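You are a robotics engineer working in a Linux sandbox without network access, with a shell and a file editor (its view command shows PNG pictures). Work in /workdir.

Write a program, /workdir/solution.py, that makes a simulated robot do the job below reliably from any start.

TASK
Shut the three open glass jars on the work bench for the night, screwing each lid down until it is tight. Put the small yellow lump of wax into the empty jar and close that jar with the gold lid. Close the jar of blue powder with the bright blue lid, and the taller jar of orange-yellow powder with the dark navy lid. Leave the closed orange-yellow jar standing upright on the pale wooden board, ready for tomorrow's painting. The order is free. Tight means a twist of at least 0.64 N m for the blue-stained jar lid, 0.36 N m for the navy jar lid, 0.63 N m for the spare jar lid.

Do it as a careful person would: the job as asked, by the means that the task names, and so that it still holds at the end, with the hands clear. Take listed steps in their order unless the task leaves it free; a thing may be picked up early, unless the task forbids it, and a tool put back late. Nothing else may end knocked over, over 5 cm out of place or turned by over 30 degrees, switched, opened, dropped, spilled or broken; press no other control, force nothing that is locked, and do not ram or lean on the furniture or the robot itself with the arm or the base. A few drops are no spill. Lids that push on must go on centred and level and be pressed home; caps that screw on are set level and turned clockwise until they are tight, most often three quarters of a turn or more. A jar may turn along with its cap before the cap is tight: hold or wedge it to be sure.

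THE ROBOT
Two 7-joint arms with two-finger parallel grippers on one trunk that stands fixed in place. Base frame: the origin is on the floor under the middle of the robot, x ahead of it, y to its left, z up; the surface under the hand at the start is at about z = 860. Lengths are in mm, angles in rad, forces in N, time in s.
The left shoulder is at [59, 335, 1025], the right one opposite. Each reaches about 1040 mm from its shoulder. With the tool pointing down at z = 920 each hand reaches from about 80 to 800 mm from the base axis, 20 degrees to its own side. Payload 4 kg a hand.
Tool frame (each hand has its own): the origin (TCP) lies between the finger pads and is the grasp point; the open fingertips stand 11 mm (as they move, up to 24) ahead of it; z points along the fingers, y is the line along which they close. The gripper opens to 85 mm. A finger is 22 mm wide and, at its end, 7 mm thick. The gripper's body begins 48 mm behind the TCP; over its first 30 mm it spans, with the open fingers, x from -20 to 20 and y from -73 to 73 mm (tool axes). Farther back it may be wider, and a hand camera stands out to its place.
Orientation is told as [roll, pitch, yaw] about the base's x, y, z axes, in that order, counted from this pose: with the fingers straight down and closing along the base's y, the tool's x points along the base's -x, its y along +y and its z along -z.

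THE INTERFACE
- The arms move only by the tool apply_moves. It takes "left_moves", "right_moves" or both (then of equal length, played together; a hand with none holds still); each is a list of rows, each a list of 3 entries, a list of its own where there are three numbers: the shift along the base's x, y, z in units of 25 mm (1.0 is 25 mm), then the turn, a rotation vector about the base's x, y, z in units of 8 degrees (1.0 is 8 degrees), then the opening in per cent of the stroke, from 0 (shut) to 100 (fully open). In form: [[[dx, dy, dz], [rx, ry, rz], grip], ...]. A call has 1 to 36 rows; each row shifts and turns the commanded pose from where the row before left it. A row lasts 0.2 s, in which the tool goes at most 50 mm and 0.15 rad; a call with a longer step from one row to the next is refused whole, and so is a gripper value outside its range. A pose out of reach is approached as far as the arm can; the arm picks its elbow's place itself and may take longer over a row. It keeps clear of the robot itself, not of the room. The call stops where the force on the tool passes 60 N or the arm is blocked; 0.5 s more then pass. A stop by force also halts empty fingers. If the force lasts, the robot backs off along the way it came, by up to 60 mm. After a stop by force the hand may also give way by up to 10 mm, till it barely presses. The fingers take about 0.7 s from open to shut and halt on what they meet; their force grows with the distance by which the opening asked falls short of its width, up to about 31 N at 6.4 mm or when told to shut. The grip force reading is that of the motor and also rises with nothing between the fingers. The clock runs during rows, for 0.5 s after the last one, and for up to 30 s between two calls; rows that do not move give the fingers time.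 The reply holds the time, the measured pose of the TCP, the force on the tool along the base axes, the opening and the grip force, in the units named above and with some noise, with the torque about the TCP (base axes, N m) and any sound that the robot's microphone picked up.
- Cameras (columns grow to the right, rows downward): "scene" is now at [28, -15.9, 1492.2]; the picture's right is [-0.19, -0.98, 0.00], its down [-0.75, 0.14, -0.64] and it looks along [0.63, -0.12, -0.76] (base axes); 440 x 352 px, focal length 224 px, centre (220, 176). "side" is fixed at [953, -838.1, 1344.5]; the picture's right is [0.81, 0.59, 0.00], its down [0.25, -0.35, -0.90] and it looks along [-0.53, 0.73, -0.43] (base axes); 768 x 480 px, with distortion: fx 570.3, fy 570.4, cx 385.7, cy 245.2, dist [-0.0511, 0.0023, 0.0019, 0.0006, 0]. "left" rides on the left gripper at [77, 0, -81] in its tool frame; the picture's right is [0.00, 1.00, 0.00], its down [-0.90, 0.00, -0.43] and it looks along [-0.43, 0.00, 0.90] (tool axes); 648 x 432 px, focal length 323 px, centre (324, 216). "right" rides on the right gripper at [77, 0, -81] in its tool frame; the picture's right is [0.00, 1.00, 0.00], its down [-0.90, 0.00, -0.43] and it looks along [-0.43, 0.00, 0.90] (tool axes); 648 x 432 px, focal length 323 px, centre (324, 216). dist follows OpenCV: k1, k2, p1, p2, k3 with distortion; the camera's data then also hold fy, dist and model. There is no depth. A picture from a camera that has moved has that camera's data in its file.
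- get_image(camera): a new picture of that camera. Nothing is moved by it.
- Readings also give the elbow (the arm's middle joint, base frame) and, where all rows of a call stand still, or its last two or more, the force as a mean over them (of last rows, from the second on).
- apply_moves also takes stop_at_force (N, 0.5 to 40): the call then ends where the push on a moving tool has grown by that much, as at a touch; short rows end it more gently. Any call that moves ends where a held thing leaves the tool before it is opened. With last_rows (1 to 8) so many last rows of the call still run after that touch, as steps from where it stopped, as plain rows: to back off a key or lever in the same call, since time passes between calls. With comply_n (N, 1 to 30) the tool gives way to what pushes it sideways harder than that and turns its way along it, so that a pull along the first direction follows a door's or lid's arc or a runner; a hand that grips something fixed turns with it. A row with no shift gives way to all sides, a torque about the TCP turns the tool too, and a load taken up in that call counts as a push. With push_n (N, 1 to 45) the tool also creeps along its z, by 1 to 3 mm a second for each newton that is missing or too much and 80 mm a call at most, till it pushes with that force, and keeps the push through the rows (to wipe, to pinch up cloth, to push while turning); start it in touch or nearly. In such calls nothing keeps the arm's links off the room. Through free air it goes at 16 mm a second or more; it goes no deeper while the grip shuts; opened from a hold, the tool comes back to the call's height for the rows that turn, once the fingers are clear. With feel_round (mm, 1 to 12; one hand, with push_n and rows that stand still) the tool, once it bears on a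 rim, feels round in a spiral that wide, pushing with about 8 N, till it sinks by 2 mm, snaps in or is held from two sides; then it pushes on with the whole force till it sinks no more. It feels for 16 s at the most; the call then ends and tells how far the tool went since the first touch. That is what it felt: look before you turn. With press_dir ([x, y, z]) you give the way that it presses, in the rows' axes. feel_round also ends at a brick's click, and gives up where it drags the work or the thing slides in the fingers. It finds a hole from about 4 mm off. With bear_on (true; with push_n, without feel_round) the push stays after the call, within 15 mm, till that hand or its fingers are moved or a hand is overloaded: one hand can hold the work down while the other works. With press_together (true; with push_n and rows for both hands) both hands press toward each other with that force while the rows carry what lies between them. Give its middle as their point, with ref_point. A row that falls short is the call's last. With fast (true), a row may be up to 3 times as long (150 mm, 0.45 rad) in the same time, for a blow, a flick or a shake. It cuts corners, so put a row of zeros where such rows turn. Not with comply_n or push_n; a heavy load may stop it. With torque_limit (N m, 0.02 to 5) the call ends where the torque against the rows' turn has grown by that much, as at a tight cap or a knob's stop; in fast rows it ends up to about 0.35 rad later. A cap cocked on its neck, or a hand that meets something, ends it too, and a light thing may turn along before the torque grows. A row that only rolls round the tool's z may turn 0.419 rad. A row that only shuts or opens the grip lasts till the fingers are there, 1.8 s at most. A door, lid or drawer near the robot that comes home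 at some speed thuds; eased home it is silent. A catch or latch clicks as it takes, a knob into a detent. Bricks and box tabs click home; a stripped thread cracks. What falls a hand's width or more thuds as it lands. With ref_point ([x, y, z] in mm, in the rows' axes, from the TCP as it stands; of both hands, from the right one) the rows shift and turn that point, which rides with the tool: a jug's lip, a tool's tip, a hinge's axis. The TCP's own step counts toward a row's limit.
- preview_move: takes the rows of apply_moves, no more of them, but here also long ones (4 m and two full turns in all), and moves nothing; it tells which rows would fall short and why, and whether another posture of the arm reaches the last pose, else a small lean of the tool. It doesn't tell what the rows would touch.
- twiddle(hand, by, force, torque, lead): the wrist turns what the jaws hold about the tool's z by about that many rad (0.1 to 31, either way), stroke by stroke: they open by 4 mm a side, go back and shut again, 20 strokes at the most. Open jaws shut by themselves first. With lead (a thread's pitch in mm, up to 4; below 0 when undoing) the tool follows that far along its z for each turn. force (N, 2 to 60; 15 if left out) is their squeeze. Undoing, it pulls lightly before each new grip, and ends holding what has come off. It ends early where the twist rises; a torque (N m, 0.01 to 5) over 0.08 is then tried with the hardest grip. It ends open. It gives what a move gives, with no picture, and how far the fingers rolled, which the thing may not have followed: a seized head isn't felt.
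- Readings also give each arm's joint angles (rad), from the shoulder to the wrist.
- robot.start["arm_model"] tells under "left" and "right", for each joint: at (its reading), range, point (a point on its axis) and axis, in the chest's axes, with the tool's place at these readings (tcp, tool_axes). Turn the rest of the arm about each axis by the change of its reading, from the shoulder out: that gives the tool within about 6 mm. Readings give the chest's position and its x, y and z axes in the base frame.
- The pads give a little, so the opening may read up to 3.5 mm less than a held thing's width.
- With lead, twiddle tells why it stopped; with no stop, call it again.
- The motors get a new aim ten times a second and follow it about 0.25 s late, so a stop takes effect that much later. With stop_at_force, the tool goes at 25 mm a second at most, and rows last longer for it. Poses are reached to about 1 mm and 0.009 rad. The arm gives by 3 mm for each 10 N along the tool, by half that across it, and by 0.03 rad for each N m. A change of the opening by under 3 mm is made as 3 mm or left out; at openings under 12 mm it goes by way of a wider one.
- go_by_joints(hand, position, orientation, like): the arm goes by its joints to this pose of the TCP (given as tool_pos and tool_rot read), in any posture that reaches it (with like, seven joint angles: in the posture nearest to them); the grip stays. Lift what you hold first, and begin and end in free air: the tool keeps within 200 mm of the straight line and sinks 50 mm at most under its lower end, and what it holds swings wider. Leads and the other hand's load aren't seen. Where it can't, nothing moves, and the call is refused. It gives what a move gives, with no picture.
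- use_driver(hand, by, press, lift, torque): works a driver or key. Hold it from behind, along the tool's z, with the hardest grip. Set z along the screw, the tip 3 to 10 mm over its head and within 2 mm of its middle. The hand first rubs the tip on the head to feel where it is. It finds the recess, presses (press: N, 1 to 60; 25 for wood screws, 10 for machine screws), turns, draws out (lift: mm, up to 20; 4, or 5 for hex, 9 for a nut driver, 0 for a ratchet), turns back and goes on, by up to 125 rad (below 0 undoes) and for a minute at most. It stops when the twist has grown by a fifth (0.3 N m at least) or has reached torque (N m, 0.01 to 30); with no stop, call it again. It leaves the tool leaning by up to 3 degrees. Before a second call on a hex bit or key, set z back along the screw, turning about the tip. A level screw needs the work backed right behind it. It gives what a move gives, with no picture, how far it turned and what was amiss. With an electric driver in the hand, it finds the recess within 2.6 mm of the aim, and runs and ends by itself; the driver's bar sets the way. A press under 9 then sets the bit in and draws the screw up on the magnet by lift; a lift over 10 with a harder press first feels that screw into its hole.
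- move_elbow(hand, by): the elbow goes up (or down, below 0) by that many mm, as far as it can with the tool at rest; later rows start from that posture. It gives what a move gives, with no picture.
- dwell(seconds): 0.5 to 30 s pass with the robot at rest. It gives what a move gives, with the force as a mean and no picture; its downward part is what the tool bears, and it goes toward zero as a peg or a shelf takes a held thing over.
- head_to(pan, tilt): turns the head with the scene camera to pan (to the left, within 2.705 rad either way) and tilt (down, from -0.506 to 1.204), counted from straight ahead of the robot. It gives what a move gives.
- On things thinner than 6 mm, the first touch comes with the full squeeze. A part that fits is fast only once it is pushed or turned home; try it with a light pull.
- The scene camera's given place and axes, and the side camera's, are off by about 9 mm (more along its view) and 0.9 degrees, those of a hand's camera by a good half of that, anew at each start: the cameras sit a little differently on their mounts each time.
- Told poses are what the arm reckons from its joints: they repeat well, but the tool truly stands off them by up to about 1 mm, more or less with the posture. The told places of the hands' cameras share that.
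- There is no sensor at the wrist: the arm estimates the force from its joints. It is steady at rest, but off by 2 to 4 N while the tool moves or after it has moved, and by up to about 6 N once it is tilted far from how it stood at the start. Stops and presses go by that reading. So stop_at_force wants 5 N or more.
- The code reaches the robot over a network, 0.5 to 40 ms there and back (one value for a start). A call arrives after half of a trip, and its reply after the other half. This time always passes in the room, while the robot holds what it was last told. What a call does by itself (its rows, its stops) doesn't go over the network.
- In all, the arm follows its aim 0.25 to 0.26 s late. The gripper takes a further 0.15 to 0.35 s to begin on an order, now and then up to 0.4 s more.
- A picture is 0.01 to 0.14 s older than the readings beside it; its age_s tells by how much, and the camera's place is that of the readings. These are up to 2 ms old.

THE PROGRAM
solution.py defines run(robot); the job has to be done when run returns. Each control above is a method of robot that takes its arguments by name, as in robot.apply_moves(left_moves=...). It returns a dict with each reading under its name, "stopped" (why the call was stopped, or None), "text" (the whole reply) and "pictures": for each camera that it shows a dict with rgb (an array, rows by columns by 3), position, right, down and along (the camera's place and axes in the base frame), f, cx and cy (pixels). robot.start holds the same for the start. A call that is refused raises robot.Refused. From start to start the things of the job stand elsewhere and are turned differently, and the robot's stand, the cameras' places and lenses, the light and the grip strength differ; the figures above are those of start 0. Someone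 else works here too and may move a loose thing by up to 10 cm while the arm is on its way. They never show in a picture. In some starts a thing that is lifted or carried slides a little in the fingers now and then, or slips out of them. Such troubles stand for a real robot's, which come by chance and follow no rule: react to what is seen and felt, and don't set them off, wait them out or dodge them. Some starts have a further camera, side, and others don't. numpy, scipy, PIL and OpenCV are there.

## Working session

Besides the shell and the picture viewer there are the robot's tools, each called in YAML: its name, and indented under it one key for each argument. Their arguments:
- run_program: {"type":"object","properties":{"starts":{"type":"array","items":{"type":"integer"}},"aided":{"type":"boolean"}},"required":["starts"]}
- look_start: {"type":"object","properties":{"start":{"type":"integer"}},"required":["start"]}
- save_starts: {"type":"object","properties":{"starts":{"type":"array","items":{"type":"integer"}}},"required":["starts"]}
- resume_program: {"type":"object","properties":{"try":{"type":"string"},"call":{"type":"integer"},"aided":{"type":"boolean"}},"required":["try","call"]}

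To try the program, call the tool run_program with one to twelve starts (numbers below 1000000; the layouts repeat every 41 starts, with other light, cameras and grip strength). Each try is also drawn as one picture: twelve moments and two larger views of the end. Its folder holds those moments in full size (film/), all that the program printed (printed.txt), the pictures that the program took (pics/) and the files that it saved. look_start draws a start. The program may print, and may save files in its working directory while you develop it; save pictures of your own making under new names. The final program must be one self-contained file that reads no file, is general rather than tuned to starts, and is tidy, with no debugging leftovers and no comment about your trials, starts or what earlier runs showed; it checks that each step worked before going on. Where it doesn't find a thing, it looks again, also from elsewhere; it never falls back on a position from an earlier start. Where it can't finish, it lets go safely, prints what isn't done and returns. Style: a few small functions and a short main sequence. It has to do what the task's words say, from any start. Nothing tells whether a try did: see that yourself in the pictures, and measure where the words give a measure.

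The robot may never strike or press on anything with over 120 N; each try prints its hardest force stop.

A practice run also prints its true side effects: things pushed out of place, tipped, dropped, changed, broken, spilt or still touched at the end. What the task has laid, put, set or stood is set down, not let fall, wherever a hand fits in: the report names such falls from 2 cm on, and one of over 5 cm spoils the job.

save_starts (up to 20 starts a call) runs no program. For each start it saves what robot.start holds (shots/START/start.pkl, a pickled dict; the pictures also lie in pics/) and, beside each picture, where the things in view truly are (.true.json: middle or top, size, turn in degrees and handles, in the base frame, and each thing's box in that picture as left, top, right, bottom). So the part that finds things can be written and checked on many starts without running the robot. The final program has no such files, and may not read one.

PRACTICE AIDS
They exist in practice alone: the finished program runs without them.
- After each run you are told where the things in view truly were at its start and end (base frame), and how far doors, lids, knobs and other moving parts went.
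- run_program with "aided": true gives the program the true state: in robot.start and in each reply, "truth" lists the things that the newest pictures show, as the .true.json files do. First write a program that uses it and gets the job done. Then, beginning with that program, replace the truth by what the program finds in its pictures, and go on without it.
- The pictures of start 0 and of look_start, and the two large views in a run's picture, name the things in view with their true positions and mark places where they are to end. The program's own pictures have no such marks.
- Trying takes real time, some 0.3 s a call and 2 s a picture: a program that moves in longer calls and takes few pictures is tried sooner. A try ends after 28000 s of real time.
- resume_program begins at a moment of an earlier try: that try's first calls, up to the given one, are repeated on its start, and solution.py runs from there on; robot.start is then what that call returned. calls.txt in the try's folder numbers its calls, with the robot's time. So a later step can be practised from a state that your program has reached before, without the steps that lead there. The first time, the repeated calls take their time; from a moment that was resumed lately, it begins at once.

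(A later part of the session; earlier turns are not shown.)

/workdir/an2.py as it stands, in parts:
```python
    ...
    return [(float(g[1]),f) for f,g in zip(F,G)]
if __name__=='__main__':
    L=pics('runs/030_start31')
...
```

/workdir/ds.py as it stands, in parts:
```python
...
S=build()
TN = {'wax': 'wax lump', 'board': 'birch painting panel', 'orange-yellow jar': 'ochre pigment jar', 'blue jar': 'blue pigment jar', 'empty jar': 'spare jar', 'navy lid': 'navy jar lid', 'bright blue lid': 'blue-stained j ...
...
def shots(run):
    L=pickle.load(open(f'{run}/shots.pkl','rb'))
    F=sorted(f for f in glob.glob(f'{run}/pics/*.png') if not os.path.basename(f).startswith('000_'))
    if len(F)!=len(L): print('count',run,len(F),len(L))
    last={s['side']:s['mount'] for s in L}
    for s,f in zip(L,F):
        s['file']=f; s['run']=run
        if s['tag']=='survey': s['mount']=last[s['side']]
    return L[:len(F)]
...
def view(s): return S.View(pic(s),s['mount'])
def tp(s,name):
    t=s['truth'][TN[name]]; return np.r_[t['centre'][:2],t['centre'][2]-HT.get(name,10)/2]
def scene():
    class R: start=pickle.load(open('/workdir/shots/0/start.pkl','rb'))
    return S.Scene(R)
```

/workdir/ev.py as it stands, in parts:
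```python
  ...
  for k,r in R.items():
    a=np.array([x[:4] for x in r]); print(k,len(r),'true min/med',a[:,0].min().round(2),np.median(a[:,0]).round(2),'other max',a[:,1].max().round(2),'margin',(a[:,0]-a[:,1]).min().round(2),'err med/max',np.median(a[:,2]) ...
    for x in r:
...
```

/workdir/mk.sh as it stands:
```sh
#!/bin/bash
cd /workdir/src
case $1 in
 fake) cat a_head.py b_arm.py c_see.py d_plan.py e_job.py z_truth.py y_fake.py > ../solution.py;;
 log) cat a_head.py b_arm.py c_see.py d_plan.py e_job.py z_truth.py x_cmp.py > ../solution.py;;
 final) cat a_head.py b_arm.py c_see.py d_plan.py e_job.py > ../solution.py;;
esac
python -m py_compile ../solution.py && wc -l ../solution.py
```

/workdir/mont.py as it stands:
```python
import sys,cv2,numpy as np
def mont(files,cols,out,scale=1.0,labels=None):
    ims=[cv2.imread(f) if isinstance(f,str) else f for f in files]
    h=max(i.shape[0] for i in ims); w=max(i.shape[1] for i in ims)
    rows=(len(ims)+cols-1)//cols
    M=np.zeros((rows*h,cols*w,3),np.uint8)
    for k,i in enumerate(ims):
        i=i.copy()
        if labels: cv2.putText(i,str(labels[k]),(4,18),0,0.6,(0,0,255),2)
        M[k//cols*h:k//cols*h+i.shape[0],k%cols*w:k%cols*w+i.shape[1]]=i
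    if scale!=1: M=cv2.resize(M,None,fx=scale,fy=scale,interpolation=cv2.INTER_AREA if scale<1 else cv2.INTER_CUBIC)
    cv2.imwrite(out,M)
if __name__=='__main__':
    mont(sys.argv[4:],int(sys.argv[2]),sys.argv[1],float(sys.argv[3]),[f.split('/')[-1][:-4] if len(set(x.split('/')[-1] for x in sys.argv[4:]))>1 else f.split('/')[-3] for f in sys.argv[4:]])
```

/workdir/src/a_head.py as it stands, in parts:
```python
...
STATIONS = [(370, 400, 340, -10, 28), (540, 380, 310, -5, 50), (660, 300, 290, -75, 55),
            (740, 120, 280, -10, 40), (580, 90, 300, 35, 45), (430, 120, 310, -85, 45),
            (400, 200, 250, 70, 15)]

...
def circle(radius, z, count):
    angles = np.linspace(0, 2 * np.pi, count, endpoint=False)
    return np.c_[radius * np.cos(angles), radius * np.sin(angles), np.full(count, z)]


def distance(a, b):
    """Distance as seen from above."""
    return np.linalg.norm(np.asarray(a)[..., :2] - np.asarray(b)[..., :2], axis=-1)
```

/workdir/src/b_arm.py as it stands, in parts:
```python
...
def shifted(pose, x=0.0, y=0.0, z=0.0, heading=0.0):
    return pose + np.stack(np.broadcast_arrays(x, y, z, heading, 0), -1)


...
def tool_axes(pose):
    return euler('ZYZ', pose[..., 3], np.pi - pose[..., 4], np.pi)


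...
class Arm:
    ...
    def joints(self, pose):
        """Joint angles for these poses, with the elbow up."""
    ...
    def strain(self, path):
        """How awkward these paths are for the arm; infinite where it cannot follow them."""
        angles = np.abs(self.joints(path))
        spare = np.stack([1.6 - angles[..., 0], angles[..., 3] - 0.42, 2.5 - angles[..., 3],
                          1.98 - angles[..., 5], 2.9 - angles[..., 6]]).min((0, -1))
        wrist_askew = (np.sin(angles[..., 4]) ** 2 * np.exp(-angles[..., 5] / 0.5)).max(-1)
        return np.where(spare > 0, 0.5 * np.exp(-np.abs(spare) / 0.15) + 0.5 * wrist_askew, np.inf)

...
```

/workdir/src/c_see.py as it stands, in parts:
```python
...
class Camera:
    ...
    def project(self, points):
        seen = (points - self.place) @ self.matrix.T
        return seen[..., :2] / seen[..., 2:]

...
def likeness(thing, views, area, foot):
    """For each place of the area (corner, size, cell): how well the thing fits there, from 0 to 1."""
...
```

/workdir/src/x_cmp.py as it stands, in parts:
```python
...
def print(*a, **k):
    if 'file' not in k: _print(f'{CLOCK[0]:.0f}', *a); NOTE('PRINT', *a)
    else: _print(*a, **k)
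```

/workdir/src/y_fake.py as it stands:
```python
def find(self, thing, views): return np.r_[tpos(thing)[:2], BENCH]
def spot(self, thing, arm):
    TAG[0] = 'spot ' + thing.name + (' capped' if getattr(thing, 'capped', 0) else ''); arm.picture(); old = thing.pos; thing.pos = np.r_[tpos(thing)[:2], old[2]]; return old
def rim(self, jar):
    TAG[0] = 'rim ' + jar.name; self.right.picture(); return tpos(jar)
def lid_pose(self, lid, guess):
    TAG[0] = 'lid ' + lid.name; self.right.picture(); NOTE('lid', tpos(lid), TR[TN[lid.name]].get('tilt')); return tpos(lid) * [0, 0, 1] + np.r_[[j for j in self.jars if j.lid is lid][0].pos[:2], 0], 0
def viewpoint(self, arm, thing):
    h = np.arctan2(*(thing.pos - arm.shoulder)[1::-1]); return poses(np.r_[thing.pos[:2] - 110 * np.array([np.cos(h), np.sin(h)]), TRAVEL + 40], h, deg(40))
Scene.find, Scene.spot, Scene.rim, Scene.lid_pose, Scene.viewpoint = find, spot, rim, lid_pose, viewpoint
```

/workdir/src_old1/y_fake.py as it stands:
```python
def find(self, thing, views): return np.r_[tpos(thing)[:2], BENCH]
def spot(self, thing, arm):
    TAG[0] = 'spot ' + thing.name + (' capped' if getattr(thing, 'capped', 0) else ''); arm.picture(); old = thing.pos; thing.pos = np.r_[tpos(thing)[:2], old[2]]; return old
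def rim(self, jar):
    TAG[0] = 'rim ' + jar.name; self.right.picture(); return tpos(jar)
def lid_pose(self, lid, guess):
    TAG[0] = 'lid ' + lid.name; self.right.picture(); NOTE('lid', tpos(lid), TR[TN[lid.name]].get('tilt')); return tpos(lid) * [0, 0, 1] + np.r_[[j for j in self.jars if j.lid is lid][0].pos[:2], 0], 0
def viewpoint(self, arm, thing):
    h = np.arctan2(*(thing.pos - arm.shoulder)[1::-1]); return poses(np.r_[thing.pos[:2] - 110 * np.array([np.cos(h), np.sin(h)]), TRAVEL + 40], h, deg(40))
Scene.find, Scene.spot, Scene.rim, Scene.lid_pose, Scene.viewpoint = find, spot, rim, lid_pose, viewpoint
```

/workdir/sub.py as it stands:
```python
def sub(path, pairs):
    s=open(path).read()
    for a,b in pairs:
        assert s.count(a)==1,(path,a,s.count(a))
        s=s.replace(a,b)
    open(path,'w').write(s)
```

View /workdir/v/a.png

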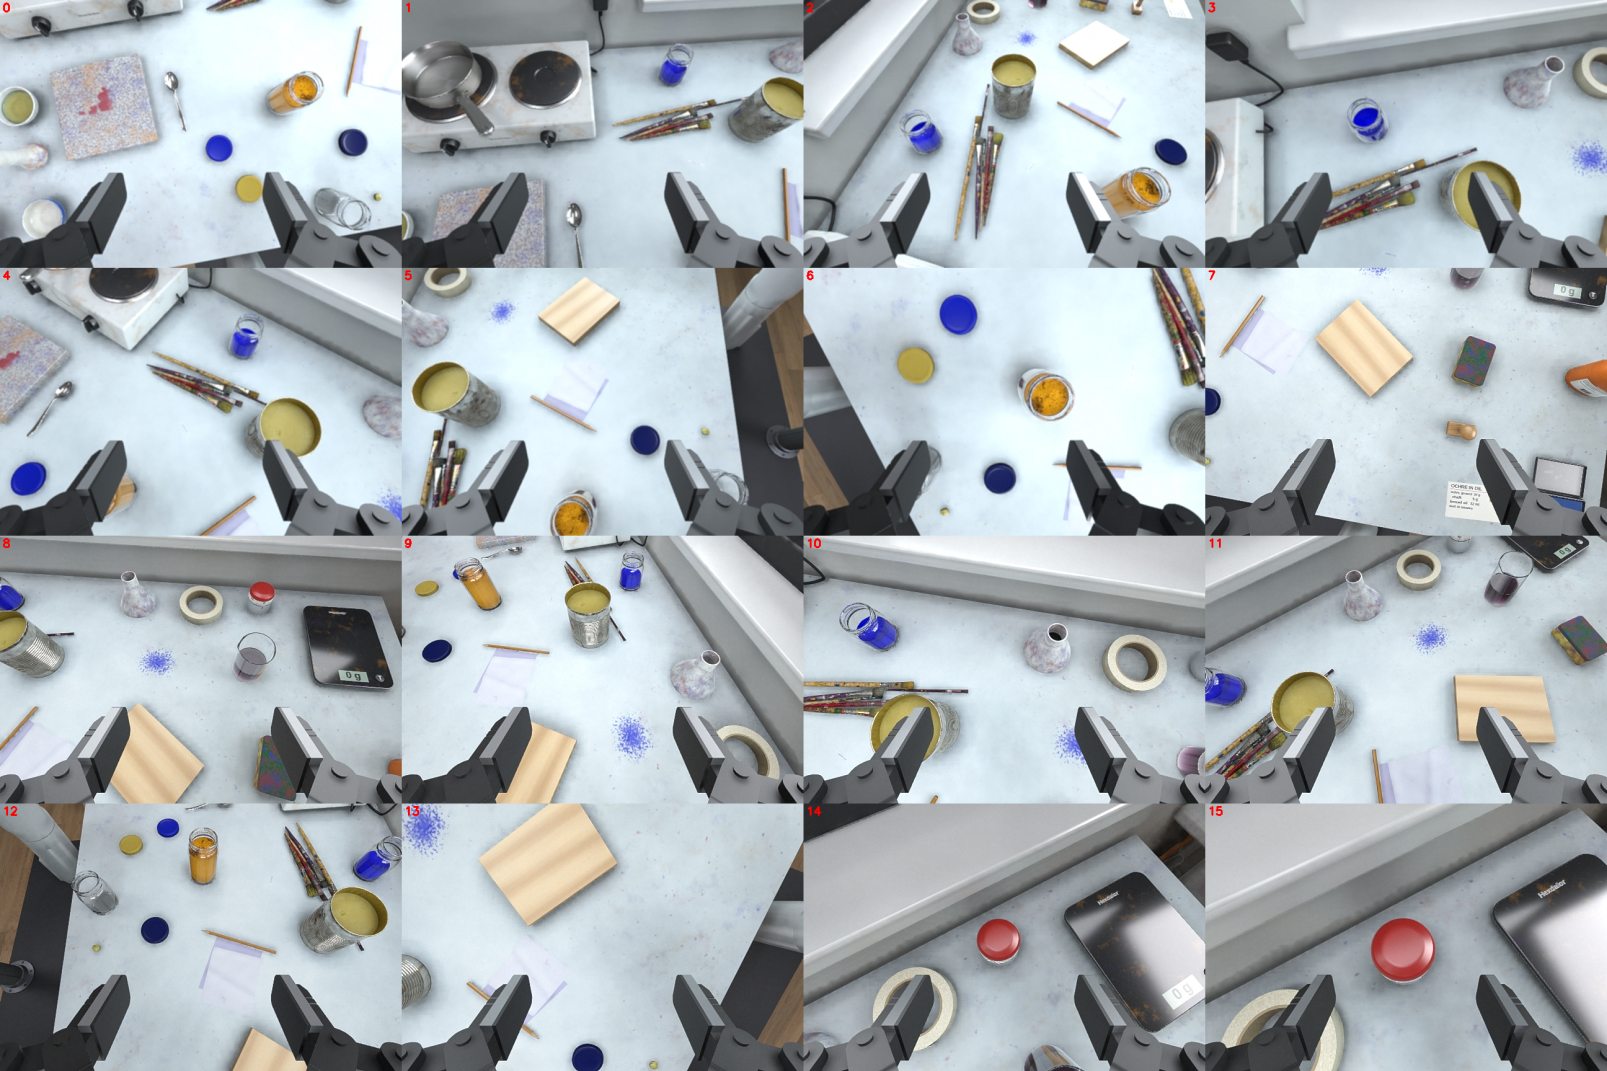

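```bash
cd /workdir && cat > cov.py <<'E'
from ds import *
def cams(stations,swing=0):
    out=[]
    for sign in (1,-1):
        for x,y,z,h,t in stations:
            pose=np.array([x,y*sign,860+z,np.radians(h)*sign+swing,np.radians(t)])
            A=S.tool_axes(pose)
            out.append(S.Camera(dict(position=pose[:3]+A@[77,0,-81],right=A@[0,1,0],down=A@[-0.903,0,-0.43],along=A@[-0.43,0,0.903],f=323,cx=324,cy=216),np.zeros(6)))
    return out
def cover(stations,swing=0):
    xs=np.arange(150,1000,50); ys=np.arange(450,-551,-50)
    P=np.stack(np.meshgrid(xs,ys,indexing='ij'),-1); n=0
    ring=np.vstack([S.circle(30,946,8),S.circle(30,860,8)])
    for c in cams(stations,swing):
        pts=np.concatenate([P,np.zeros(P.shape[:2]+(1,))],-1)[:,:,None]+ring
        d=(pts-c.place)@c.matrix[2]; px=c.project(pts)
        a=(px[...,0]-324)/323; b=(px[...,1]-216)/323
        ok=(d>20)&(abs(a)<1)&(abs(b)<0.668)&((b<0.16)|(abs(a)<0.32))
        n=n+(ok.mean(-1)>0.9)
    print('    ',' '.join(f'{y//10:3d}' for y in ys))
    for x,r in list(zip(xs,n))[::-1]: print(f'{x:4d}',' '.join(f'{v:3d}' for v in r))
if __name__=='__main__':
    cover(S.STATIONS)
E
python cov.py; cat > sv.py <<'E'
# true and best false fits in all recorded surveys
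from ds import *
from multiprocessing import Pool
def surveys(run):
    L=shots(run); out=[]; cur=[]
    for s in L:
        if s['tag']=='survey': cur.append(s)
        elif cur: out.append(cur); cur=[]
    return out
def one(a):
    run,k=a; sv=surveys(run)[k]; views=[view(s) for s in sv]; sc=scene(); res=[]
    for th in sc.loose:
        if TN[th.name] not in sv[-1]['truth']: continue
        t=tp(sv[-1],th.name)
        if t[2]>862 or (isinstance(th,S.Jar) and TN[th.lid.name] in sv[-1]['truth'] and tp(sv[-1],th.lid.name)[2]>870): continue
        area=S.MAP_CORNER+50,S.MAP_SIZE-100.,1.5
        sco=S.likeness(th,views,area,860.)
        pl=area[0]+1.5*np.stack(np.indices(sco.shape)[::-1],-1); d=S.distance(pl,t)
        far=d>th.radius+20
        for o in sc.loose[:sc.loose.index(th)]:
            if o is not sc.board and TN[o.name] in sv[-1]['truth']: far&=S.distance(pl,tp(sv[-1],o.name))>0.8*(th.radius+o.radius)
        f=np.where(far,sco,0); j=np.unravel_index(f.argmax(),f.shape)
        res.append((th.name,run[5:],k,round(float(sco[d<12].max()),2),round(float(f.max()),2),t[:2].round().tolist(),pl[j].round().tolist()))
    return res
if __name__=='__main__':
    runs=[r for r in sorted(glob.glob(sys.argv[1])) if os.path.exists(r+'/shots.pkl')]
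    jobs=[(r,k) for r in runs for k in range(len(surveys(r))) if len(surveys(r)[k])>=14]
    R=sum(Pool(4).map(one,jobs),[]); pickle.dump(R,open('/tmp/sv.pkl','wb'))
    for n in TN:
        r=[x for x in R if x[0]==n]; r.sort(key=lambda x:x[3]-x[4])
        print(n,len(r),'true min/med',min(x[3] for x in r),np.median([x[3] for x in r]),'false max/med',max(x[4] for x in r),np.median([x[4] for x in r]))
        for x in r[:4 if 'empty' in n else 2]: print('    ',x[1:])
E
nproc; time python sv.py 'runs/0[23][234]_start*'
```

```text
      45  40  35  30  25  20  15  10   5   0  -5 -10 -15 -20 -25 -30 -35 -40 -45 -50 -55
 950   1   1   2   2   4   6   6   7   8   8   8   7   6   6   4   2   2   1   1   1   1
 900   1   1   2   3   3   6   6   7   8   8   8   7   6   6   3   3   2   1   1   1   1
 850   1   2   3   3   4   6   6   7   8   8   8   7   6   6   4   3   3   2   1   1   1
 800   2   2   2   2   4   6   7   7   8   8   8   7   7   6   4   2   2   2   2   1   1
 750   2   2   2   2   4   5   6   6   7   6   7   6   6   5   5   2   2   2   2   2   2
 700   2   2   2   3   5   5   6   6   5   4   5   6   6   5   5   3   2   2   2   2   2
 650   3   2   2   3   6   4   5   5   5   4   5   5   5   4   6   3   2   2   3   2   2
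 600   3   3   3   5   6   6   6   4   4   4   4   4   6   6   6   5   3   3   3   2   2
 550   3   3   3   2   4   4   5   5   5   4   5   5   5   4   4   2   3   3   3   2   1
 500   1   3   2   3   4   4   5   5   5   4   5   5   5   4   4   3   2   3   1   1   1
 450   1   1   1   4   4   4   5   4   5   4   5   4   5   4   4   4   1   1   1   1   1
 400   1   1   2   4   4   4   5   5   5   4   5   5   5   4   4   4   2   1   1   1   0
 350   1   1   3   4   3   4   4   5   3   2   3   4   4   4   3   4   3   1   1   0   0
 300   1   1   3   2   2   1   1   2   1   2   1   2   1   1   2   2   3   1   1   1   0
 250   1   2   2   2   2   1   1   1   1   2   1   1   1   1   2   2   2   2   1   1   0
 200   0   0   1   2   1   1   1   1   1   2   1   1   1   1   1   2   1   0   0   0   0
 150   0   0   0   1   1   1   1   1   1   0   1   1   1   1   1   1   0   0   0   0   0
2
wax 44 true min/med 0.6 0.715 false max/med 0.3 0.19
     ('022_start14', 0, 0.63, 0.28, [463.0, -342.0], [658.0, 648.0])
     ('022_start14', 1, 0.64, 0.28, [463.0, -342.0], [656.0, 648.0])
board 56 true min/med 0.38 0.68 false max/med 0.32 0.22
     ('022_start9', 4, 0.38, 0.19, [484.0, -400.0], [558.0, -324.0])
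     ('033_start10', 2, 0.49, 0.29, [611.0, -333.0], [1148.0, -412.0])
orange-yellow jar 33 true min/med 0.68 0.77 false max/med 0.19 0.17
     ('023_start18', 0, 0.68, 0.18, [804.0, -168.0], [969.0, -394.0])
     ('033_start40', 0, 0.68, 0.18, [905.0, -193.0], [968.0, -394.0])
blue jar 51 true min/med 0.61 0.75 false max/med 0.43 0.27
     ('033_start36', 1, 0.69, 0.43, [870.0, 162.0], [384.0, 362.0])
     ('024_start87', 0, 0.61, 0.35, [862.0, 281.0], [384.0, 360.0])
empty jar 44 true min/med 0.38 0.78 false max/med 0.48 0.36
     ('033_start36', 0, 0.38, 0.39, [220.0, 133.0], [891.0, -492.0])
     ('033_start34', 0, 0.61, 0.44, [276.0, 7.0], [782.0, 334.0])
     ('033_start36', 1, 0.55, 0.37, [220.0, 133.0], [726.0, -608.0])
     ('022_start9', 1, 0.71, 0.39, [336.0, 206.0], [506.0, -537.0])
navy lid 33 true min/med 0.85 0.91 false max/med 0.09 0.06
     ('022_start11', 0, 0.85, 0.09, [490.0, 50.0], [528.0, 345.0])
     ('022_start15', 0, 0.85, 0.07, [490.0, 0.0], [530.0, 298.0])
bright blue lid 51 true min/med 0.69 0.9 false max/med 0.19 0.09
     ('022_start47', 0, 0.72, 0.19, [380.0, 350.0], [920.0, 302.0])
     ('033_start36', 0, 0.69, 0.12, [380.0, 350.0], [912.0, 192.0])
gold lid 44 true min/med 0.71 0.9 false max/med 0.29 0.17
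     ('023_start14', 1, 0.71, 0.24, [380.0, 200.0], [646.0, -597.0])
     ('023_start23', 0, 0.73, 0.15, [430.0, 250.0], [870.0, 82.0])
real	1m50.824s
user	3m27.782s
sys	0m10.194s
```

```bash
cd /workdir && python - <<'E'
from cov import *
sc=scene()
for new in [(310,130,320,0,0),(300,120,320,-10,0),(290,110,330,0,5)]:
    st=S.STATIONS[:6]+[new]+S.STATIONS[6:]
    p=np.array([new[0],new[1],860+new[2],np.radians(new[3]),np.radians(new[4])])
    print(new,sc.left.joints(p).round(2),[sc.left.strain(S.shifted(p,heading=h)[None]).round(2) for h in (0,.3,-.3)])
    import io,contextlib
    b=io.StringIO()
    with contextlib.redirect_stdout(b): cover(st)
    L=b.getvalue().split('\n'); print('\n'.join([L[0]]+L[-7:-1]))
E
```

```text
(310, 130, 320, 0, 0) [ 0.68  0.03  0.    1.4   0.    1.71 -0.68] [np.float64(0.08), np.float64(0.08), np.float64(0.08)]
      45  40  35  30  25  20  15  10   5   0  -5 -10 -15 -20 -25 -30 -35 -40 -45 -50 -55
 400   1   1   3   5   5   5   6   7   7   6   7   7   6   5   5   5   3   1   1   1   0
 350   1   1   4   5   4   5   5   7   5   4   5   6   5   5   4   5   4   2   1   0   0
 300   1   2   4   3   3   2   3   4   3   4   3   4   3   2   3   3   4   2   1   1   0
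 250   1   3   3   3   3   2   3   3   3   4   3   3   3   2   3   3   3   3   1   1   0
 200   1   1   2   3   2   3   3   3   3   4   3   3   3   3   2   3   2   1   1   0   0
 150   0   0   0   1   1   2   2   2   2   0   2   2   2   2   1   1   0   0   0   0   0
(300, 120, 320, -10, 0) [ 0.73  0.02  0.    1.41  0.    1.71 -0.55] [np.float64(0.08), np.float64(0.08), np.float64(0.08)]
      45  40  35  30  25  20  15  10   5   0  -5 -10 -15 -20 -25 -30 -35 -40 -45 -50 -55
 400   1   1   3   5   5   5   6   5   5   4   5   5   6   5   5   5   3   1   1   1   0
 350   1   2   4   5   4   5   5   7   5   4   5   6   5   5   4   5   4   2   1   0   0
 300   1   2   4   3   3   2   3   4   3   4   3   4   3   2   3   3   4   2   1   1   0
 250   2   3   3   3   3   2   3   3   3   4   3   3   3   2   3   3   3   3   2   1   0
 200   0   0   1   2   2   2   3   3   3   4   3   3   3   2   2   2   1   0   0   0   0
 150   0   0   0   1   1   2   3   3   2   0   2   3   3   2   1   1   0   0   0   0   0
(290, 110, 330, 0, 5) [ 0.83 -0.02 -0.    1.42  0.06  1.68 -0.82] [np.float64(0.07), np.float64(0.08), np.float64(0.06)]
      45  40  35  30  25  20  15  10   5   0  -5 -10 -15 -20 -25 -30 -35 -40 -45 -50 -55
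 400   1   1   3   5   5   5   7   7   7   6   7   7   7   5   5   5   3   1   1   1   0
 350   1   1   4   5   4   5   6   7   5   4   5   6   6   5   4   5   4   1   1   0   0
 300   1   2   4   3   3   2   3   4   3   4   3   4   3   2   3   3   4   2   1   1   0
 250   1   3   3   3   3   3   3   3   3   4   3   3   3   3   3   3   3   3   1   1   0
 200   0   1   2   3   2   3   3   3   3   4   3   3   3   3   2   3   2   1   0   0   0
 150   0   0   0   1   1   2   2   2   2   0   2   2   2   2   1   1   0   0   0   0   0
```

```bash
cd /workdir && grep -n "STATIONS = " -A3 src/a_head.py && python - <<'E'
from sub import sub
sub('src/a_head.py',[("            (400, 200, 250, 70, 15)]","            (290, 110, 330, 0, 5), (400, 200, 250, 70, 15)]")])
E
grep -h "While\|Not done" runs/0[123]*_start*/printed.txt | sed -E 's/^[0-9]+ //; s/While trying to [^:]*: //; s/stopped in row [0-9]+//' | cut -c1-110 | sort | uniq -c | sort -rn | head -30; ls -d runs/0[23]*_start* | wc -l; ./mk.sh log
```

```text
35:STATIONS = [(370, 400, 340, -10, 28), (540, 380, 310, -5, 50), (660, 300, 290, -75, 55),
36-            (740, 120, 280, -10, 40), (580, 90, 300, 35, 45), (430, 120, 310, -85, 45),
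37-            (400, 200, 250, 70, 15)]
38-
      9 the empty jar slid down in the fingers.
      8 there is no room to take the gold lid.
      7 the empty jar has been moved.
      6 the orange-yellow jar slid down in the fingers.
      5 the empty jar is not to be seen.
      4 the blue jar is not to be seen.
      3 the navy lid does not go on.
      3 the empty jar slipped out of the fingers.
      2 the right hand did not get through ( (right hand): the held thing left the tool; the commanded pose is now the
      2 the orange-yellow jar slipped out of the fingers.
      2 the left hand did not get through ( (left hand): the held thing left the tool; the commanded pose is now the m
      2 the gold lid does not go on.
      2 the blue jar slid down in the fingers.
      2 Not done: close the jar with the wax.
      1 there is no room to close the empty jar.
      1 the wax slipped out of the fingers.
      1 the right hand did not get through ( (right hand): the force on the tool changed by as much as was asked; the 
      1 the navy lid is not screwed down.
      1 the gold lid is not screwed down.
      1 the bright blue lid does not go on.
      1 the blue jar slipped out of the fingers.
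      1 it found no way there; nothing moved.
      1 Not done: put the jar with the wax back.
      1 Not done: put the blue jar back.
61
1068 ../solution.py
```

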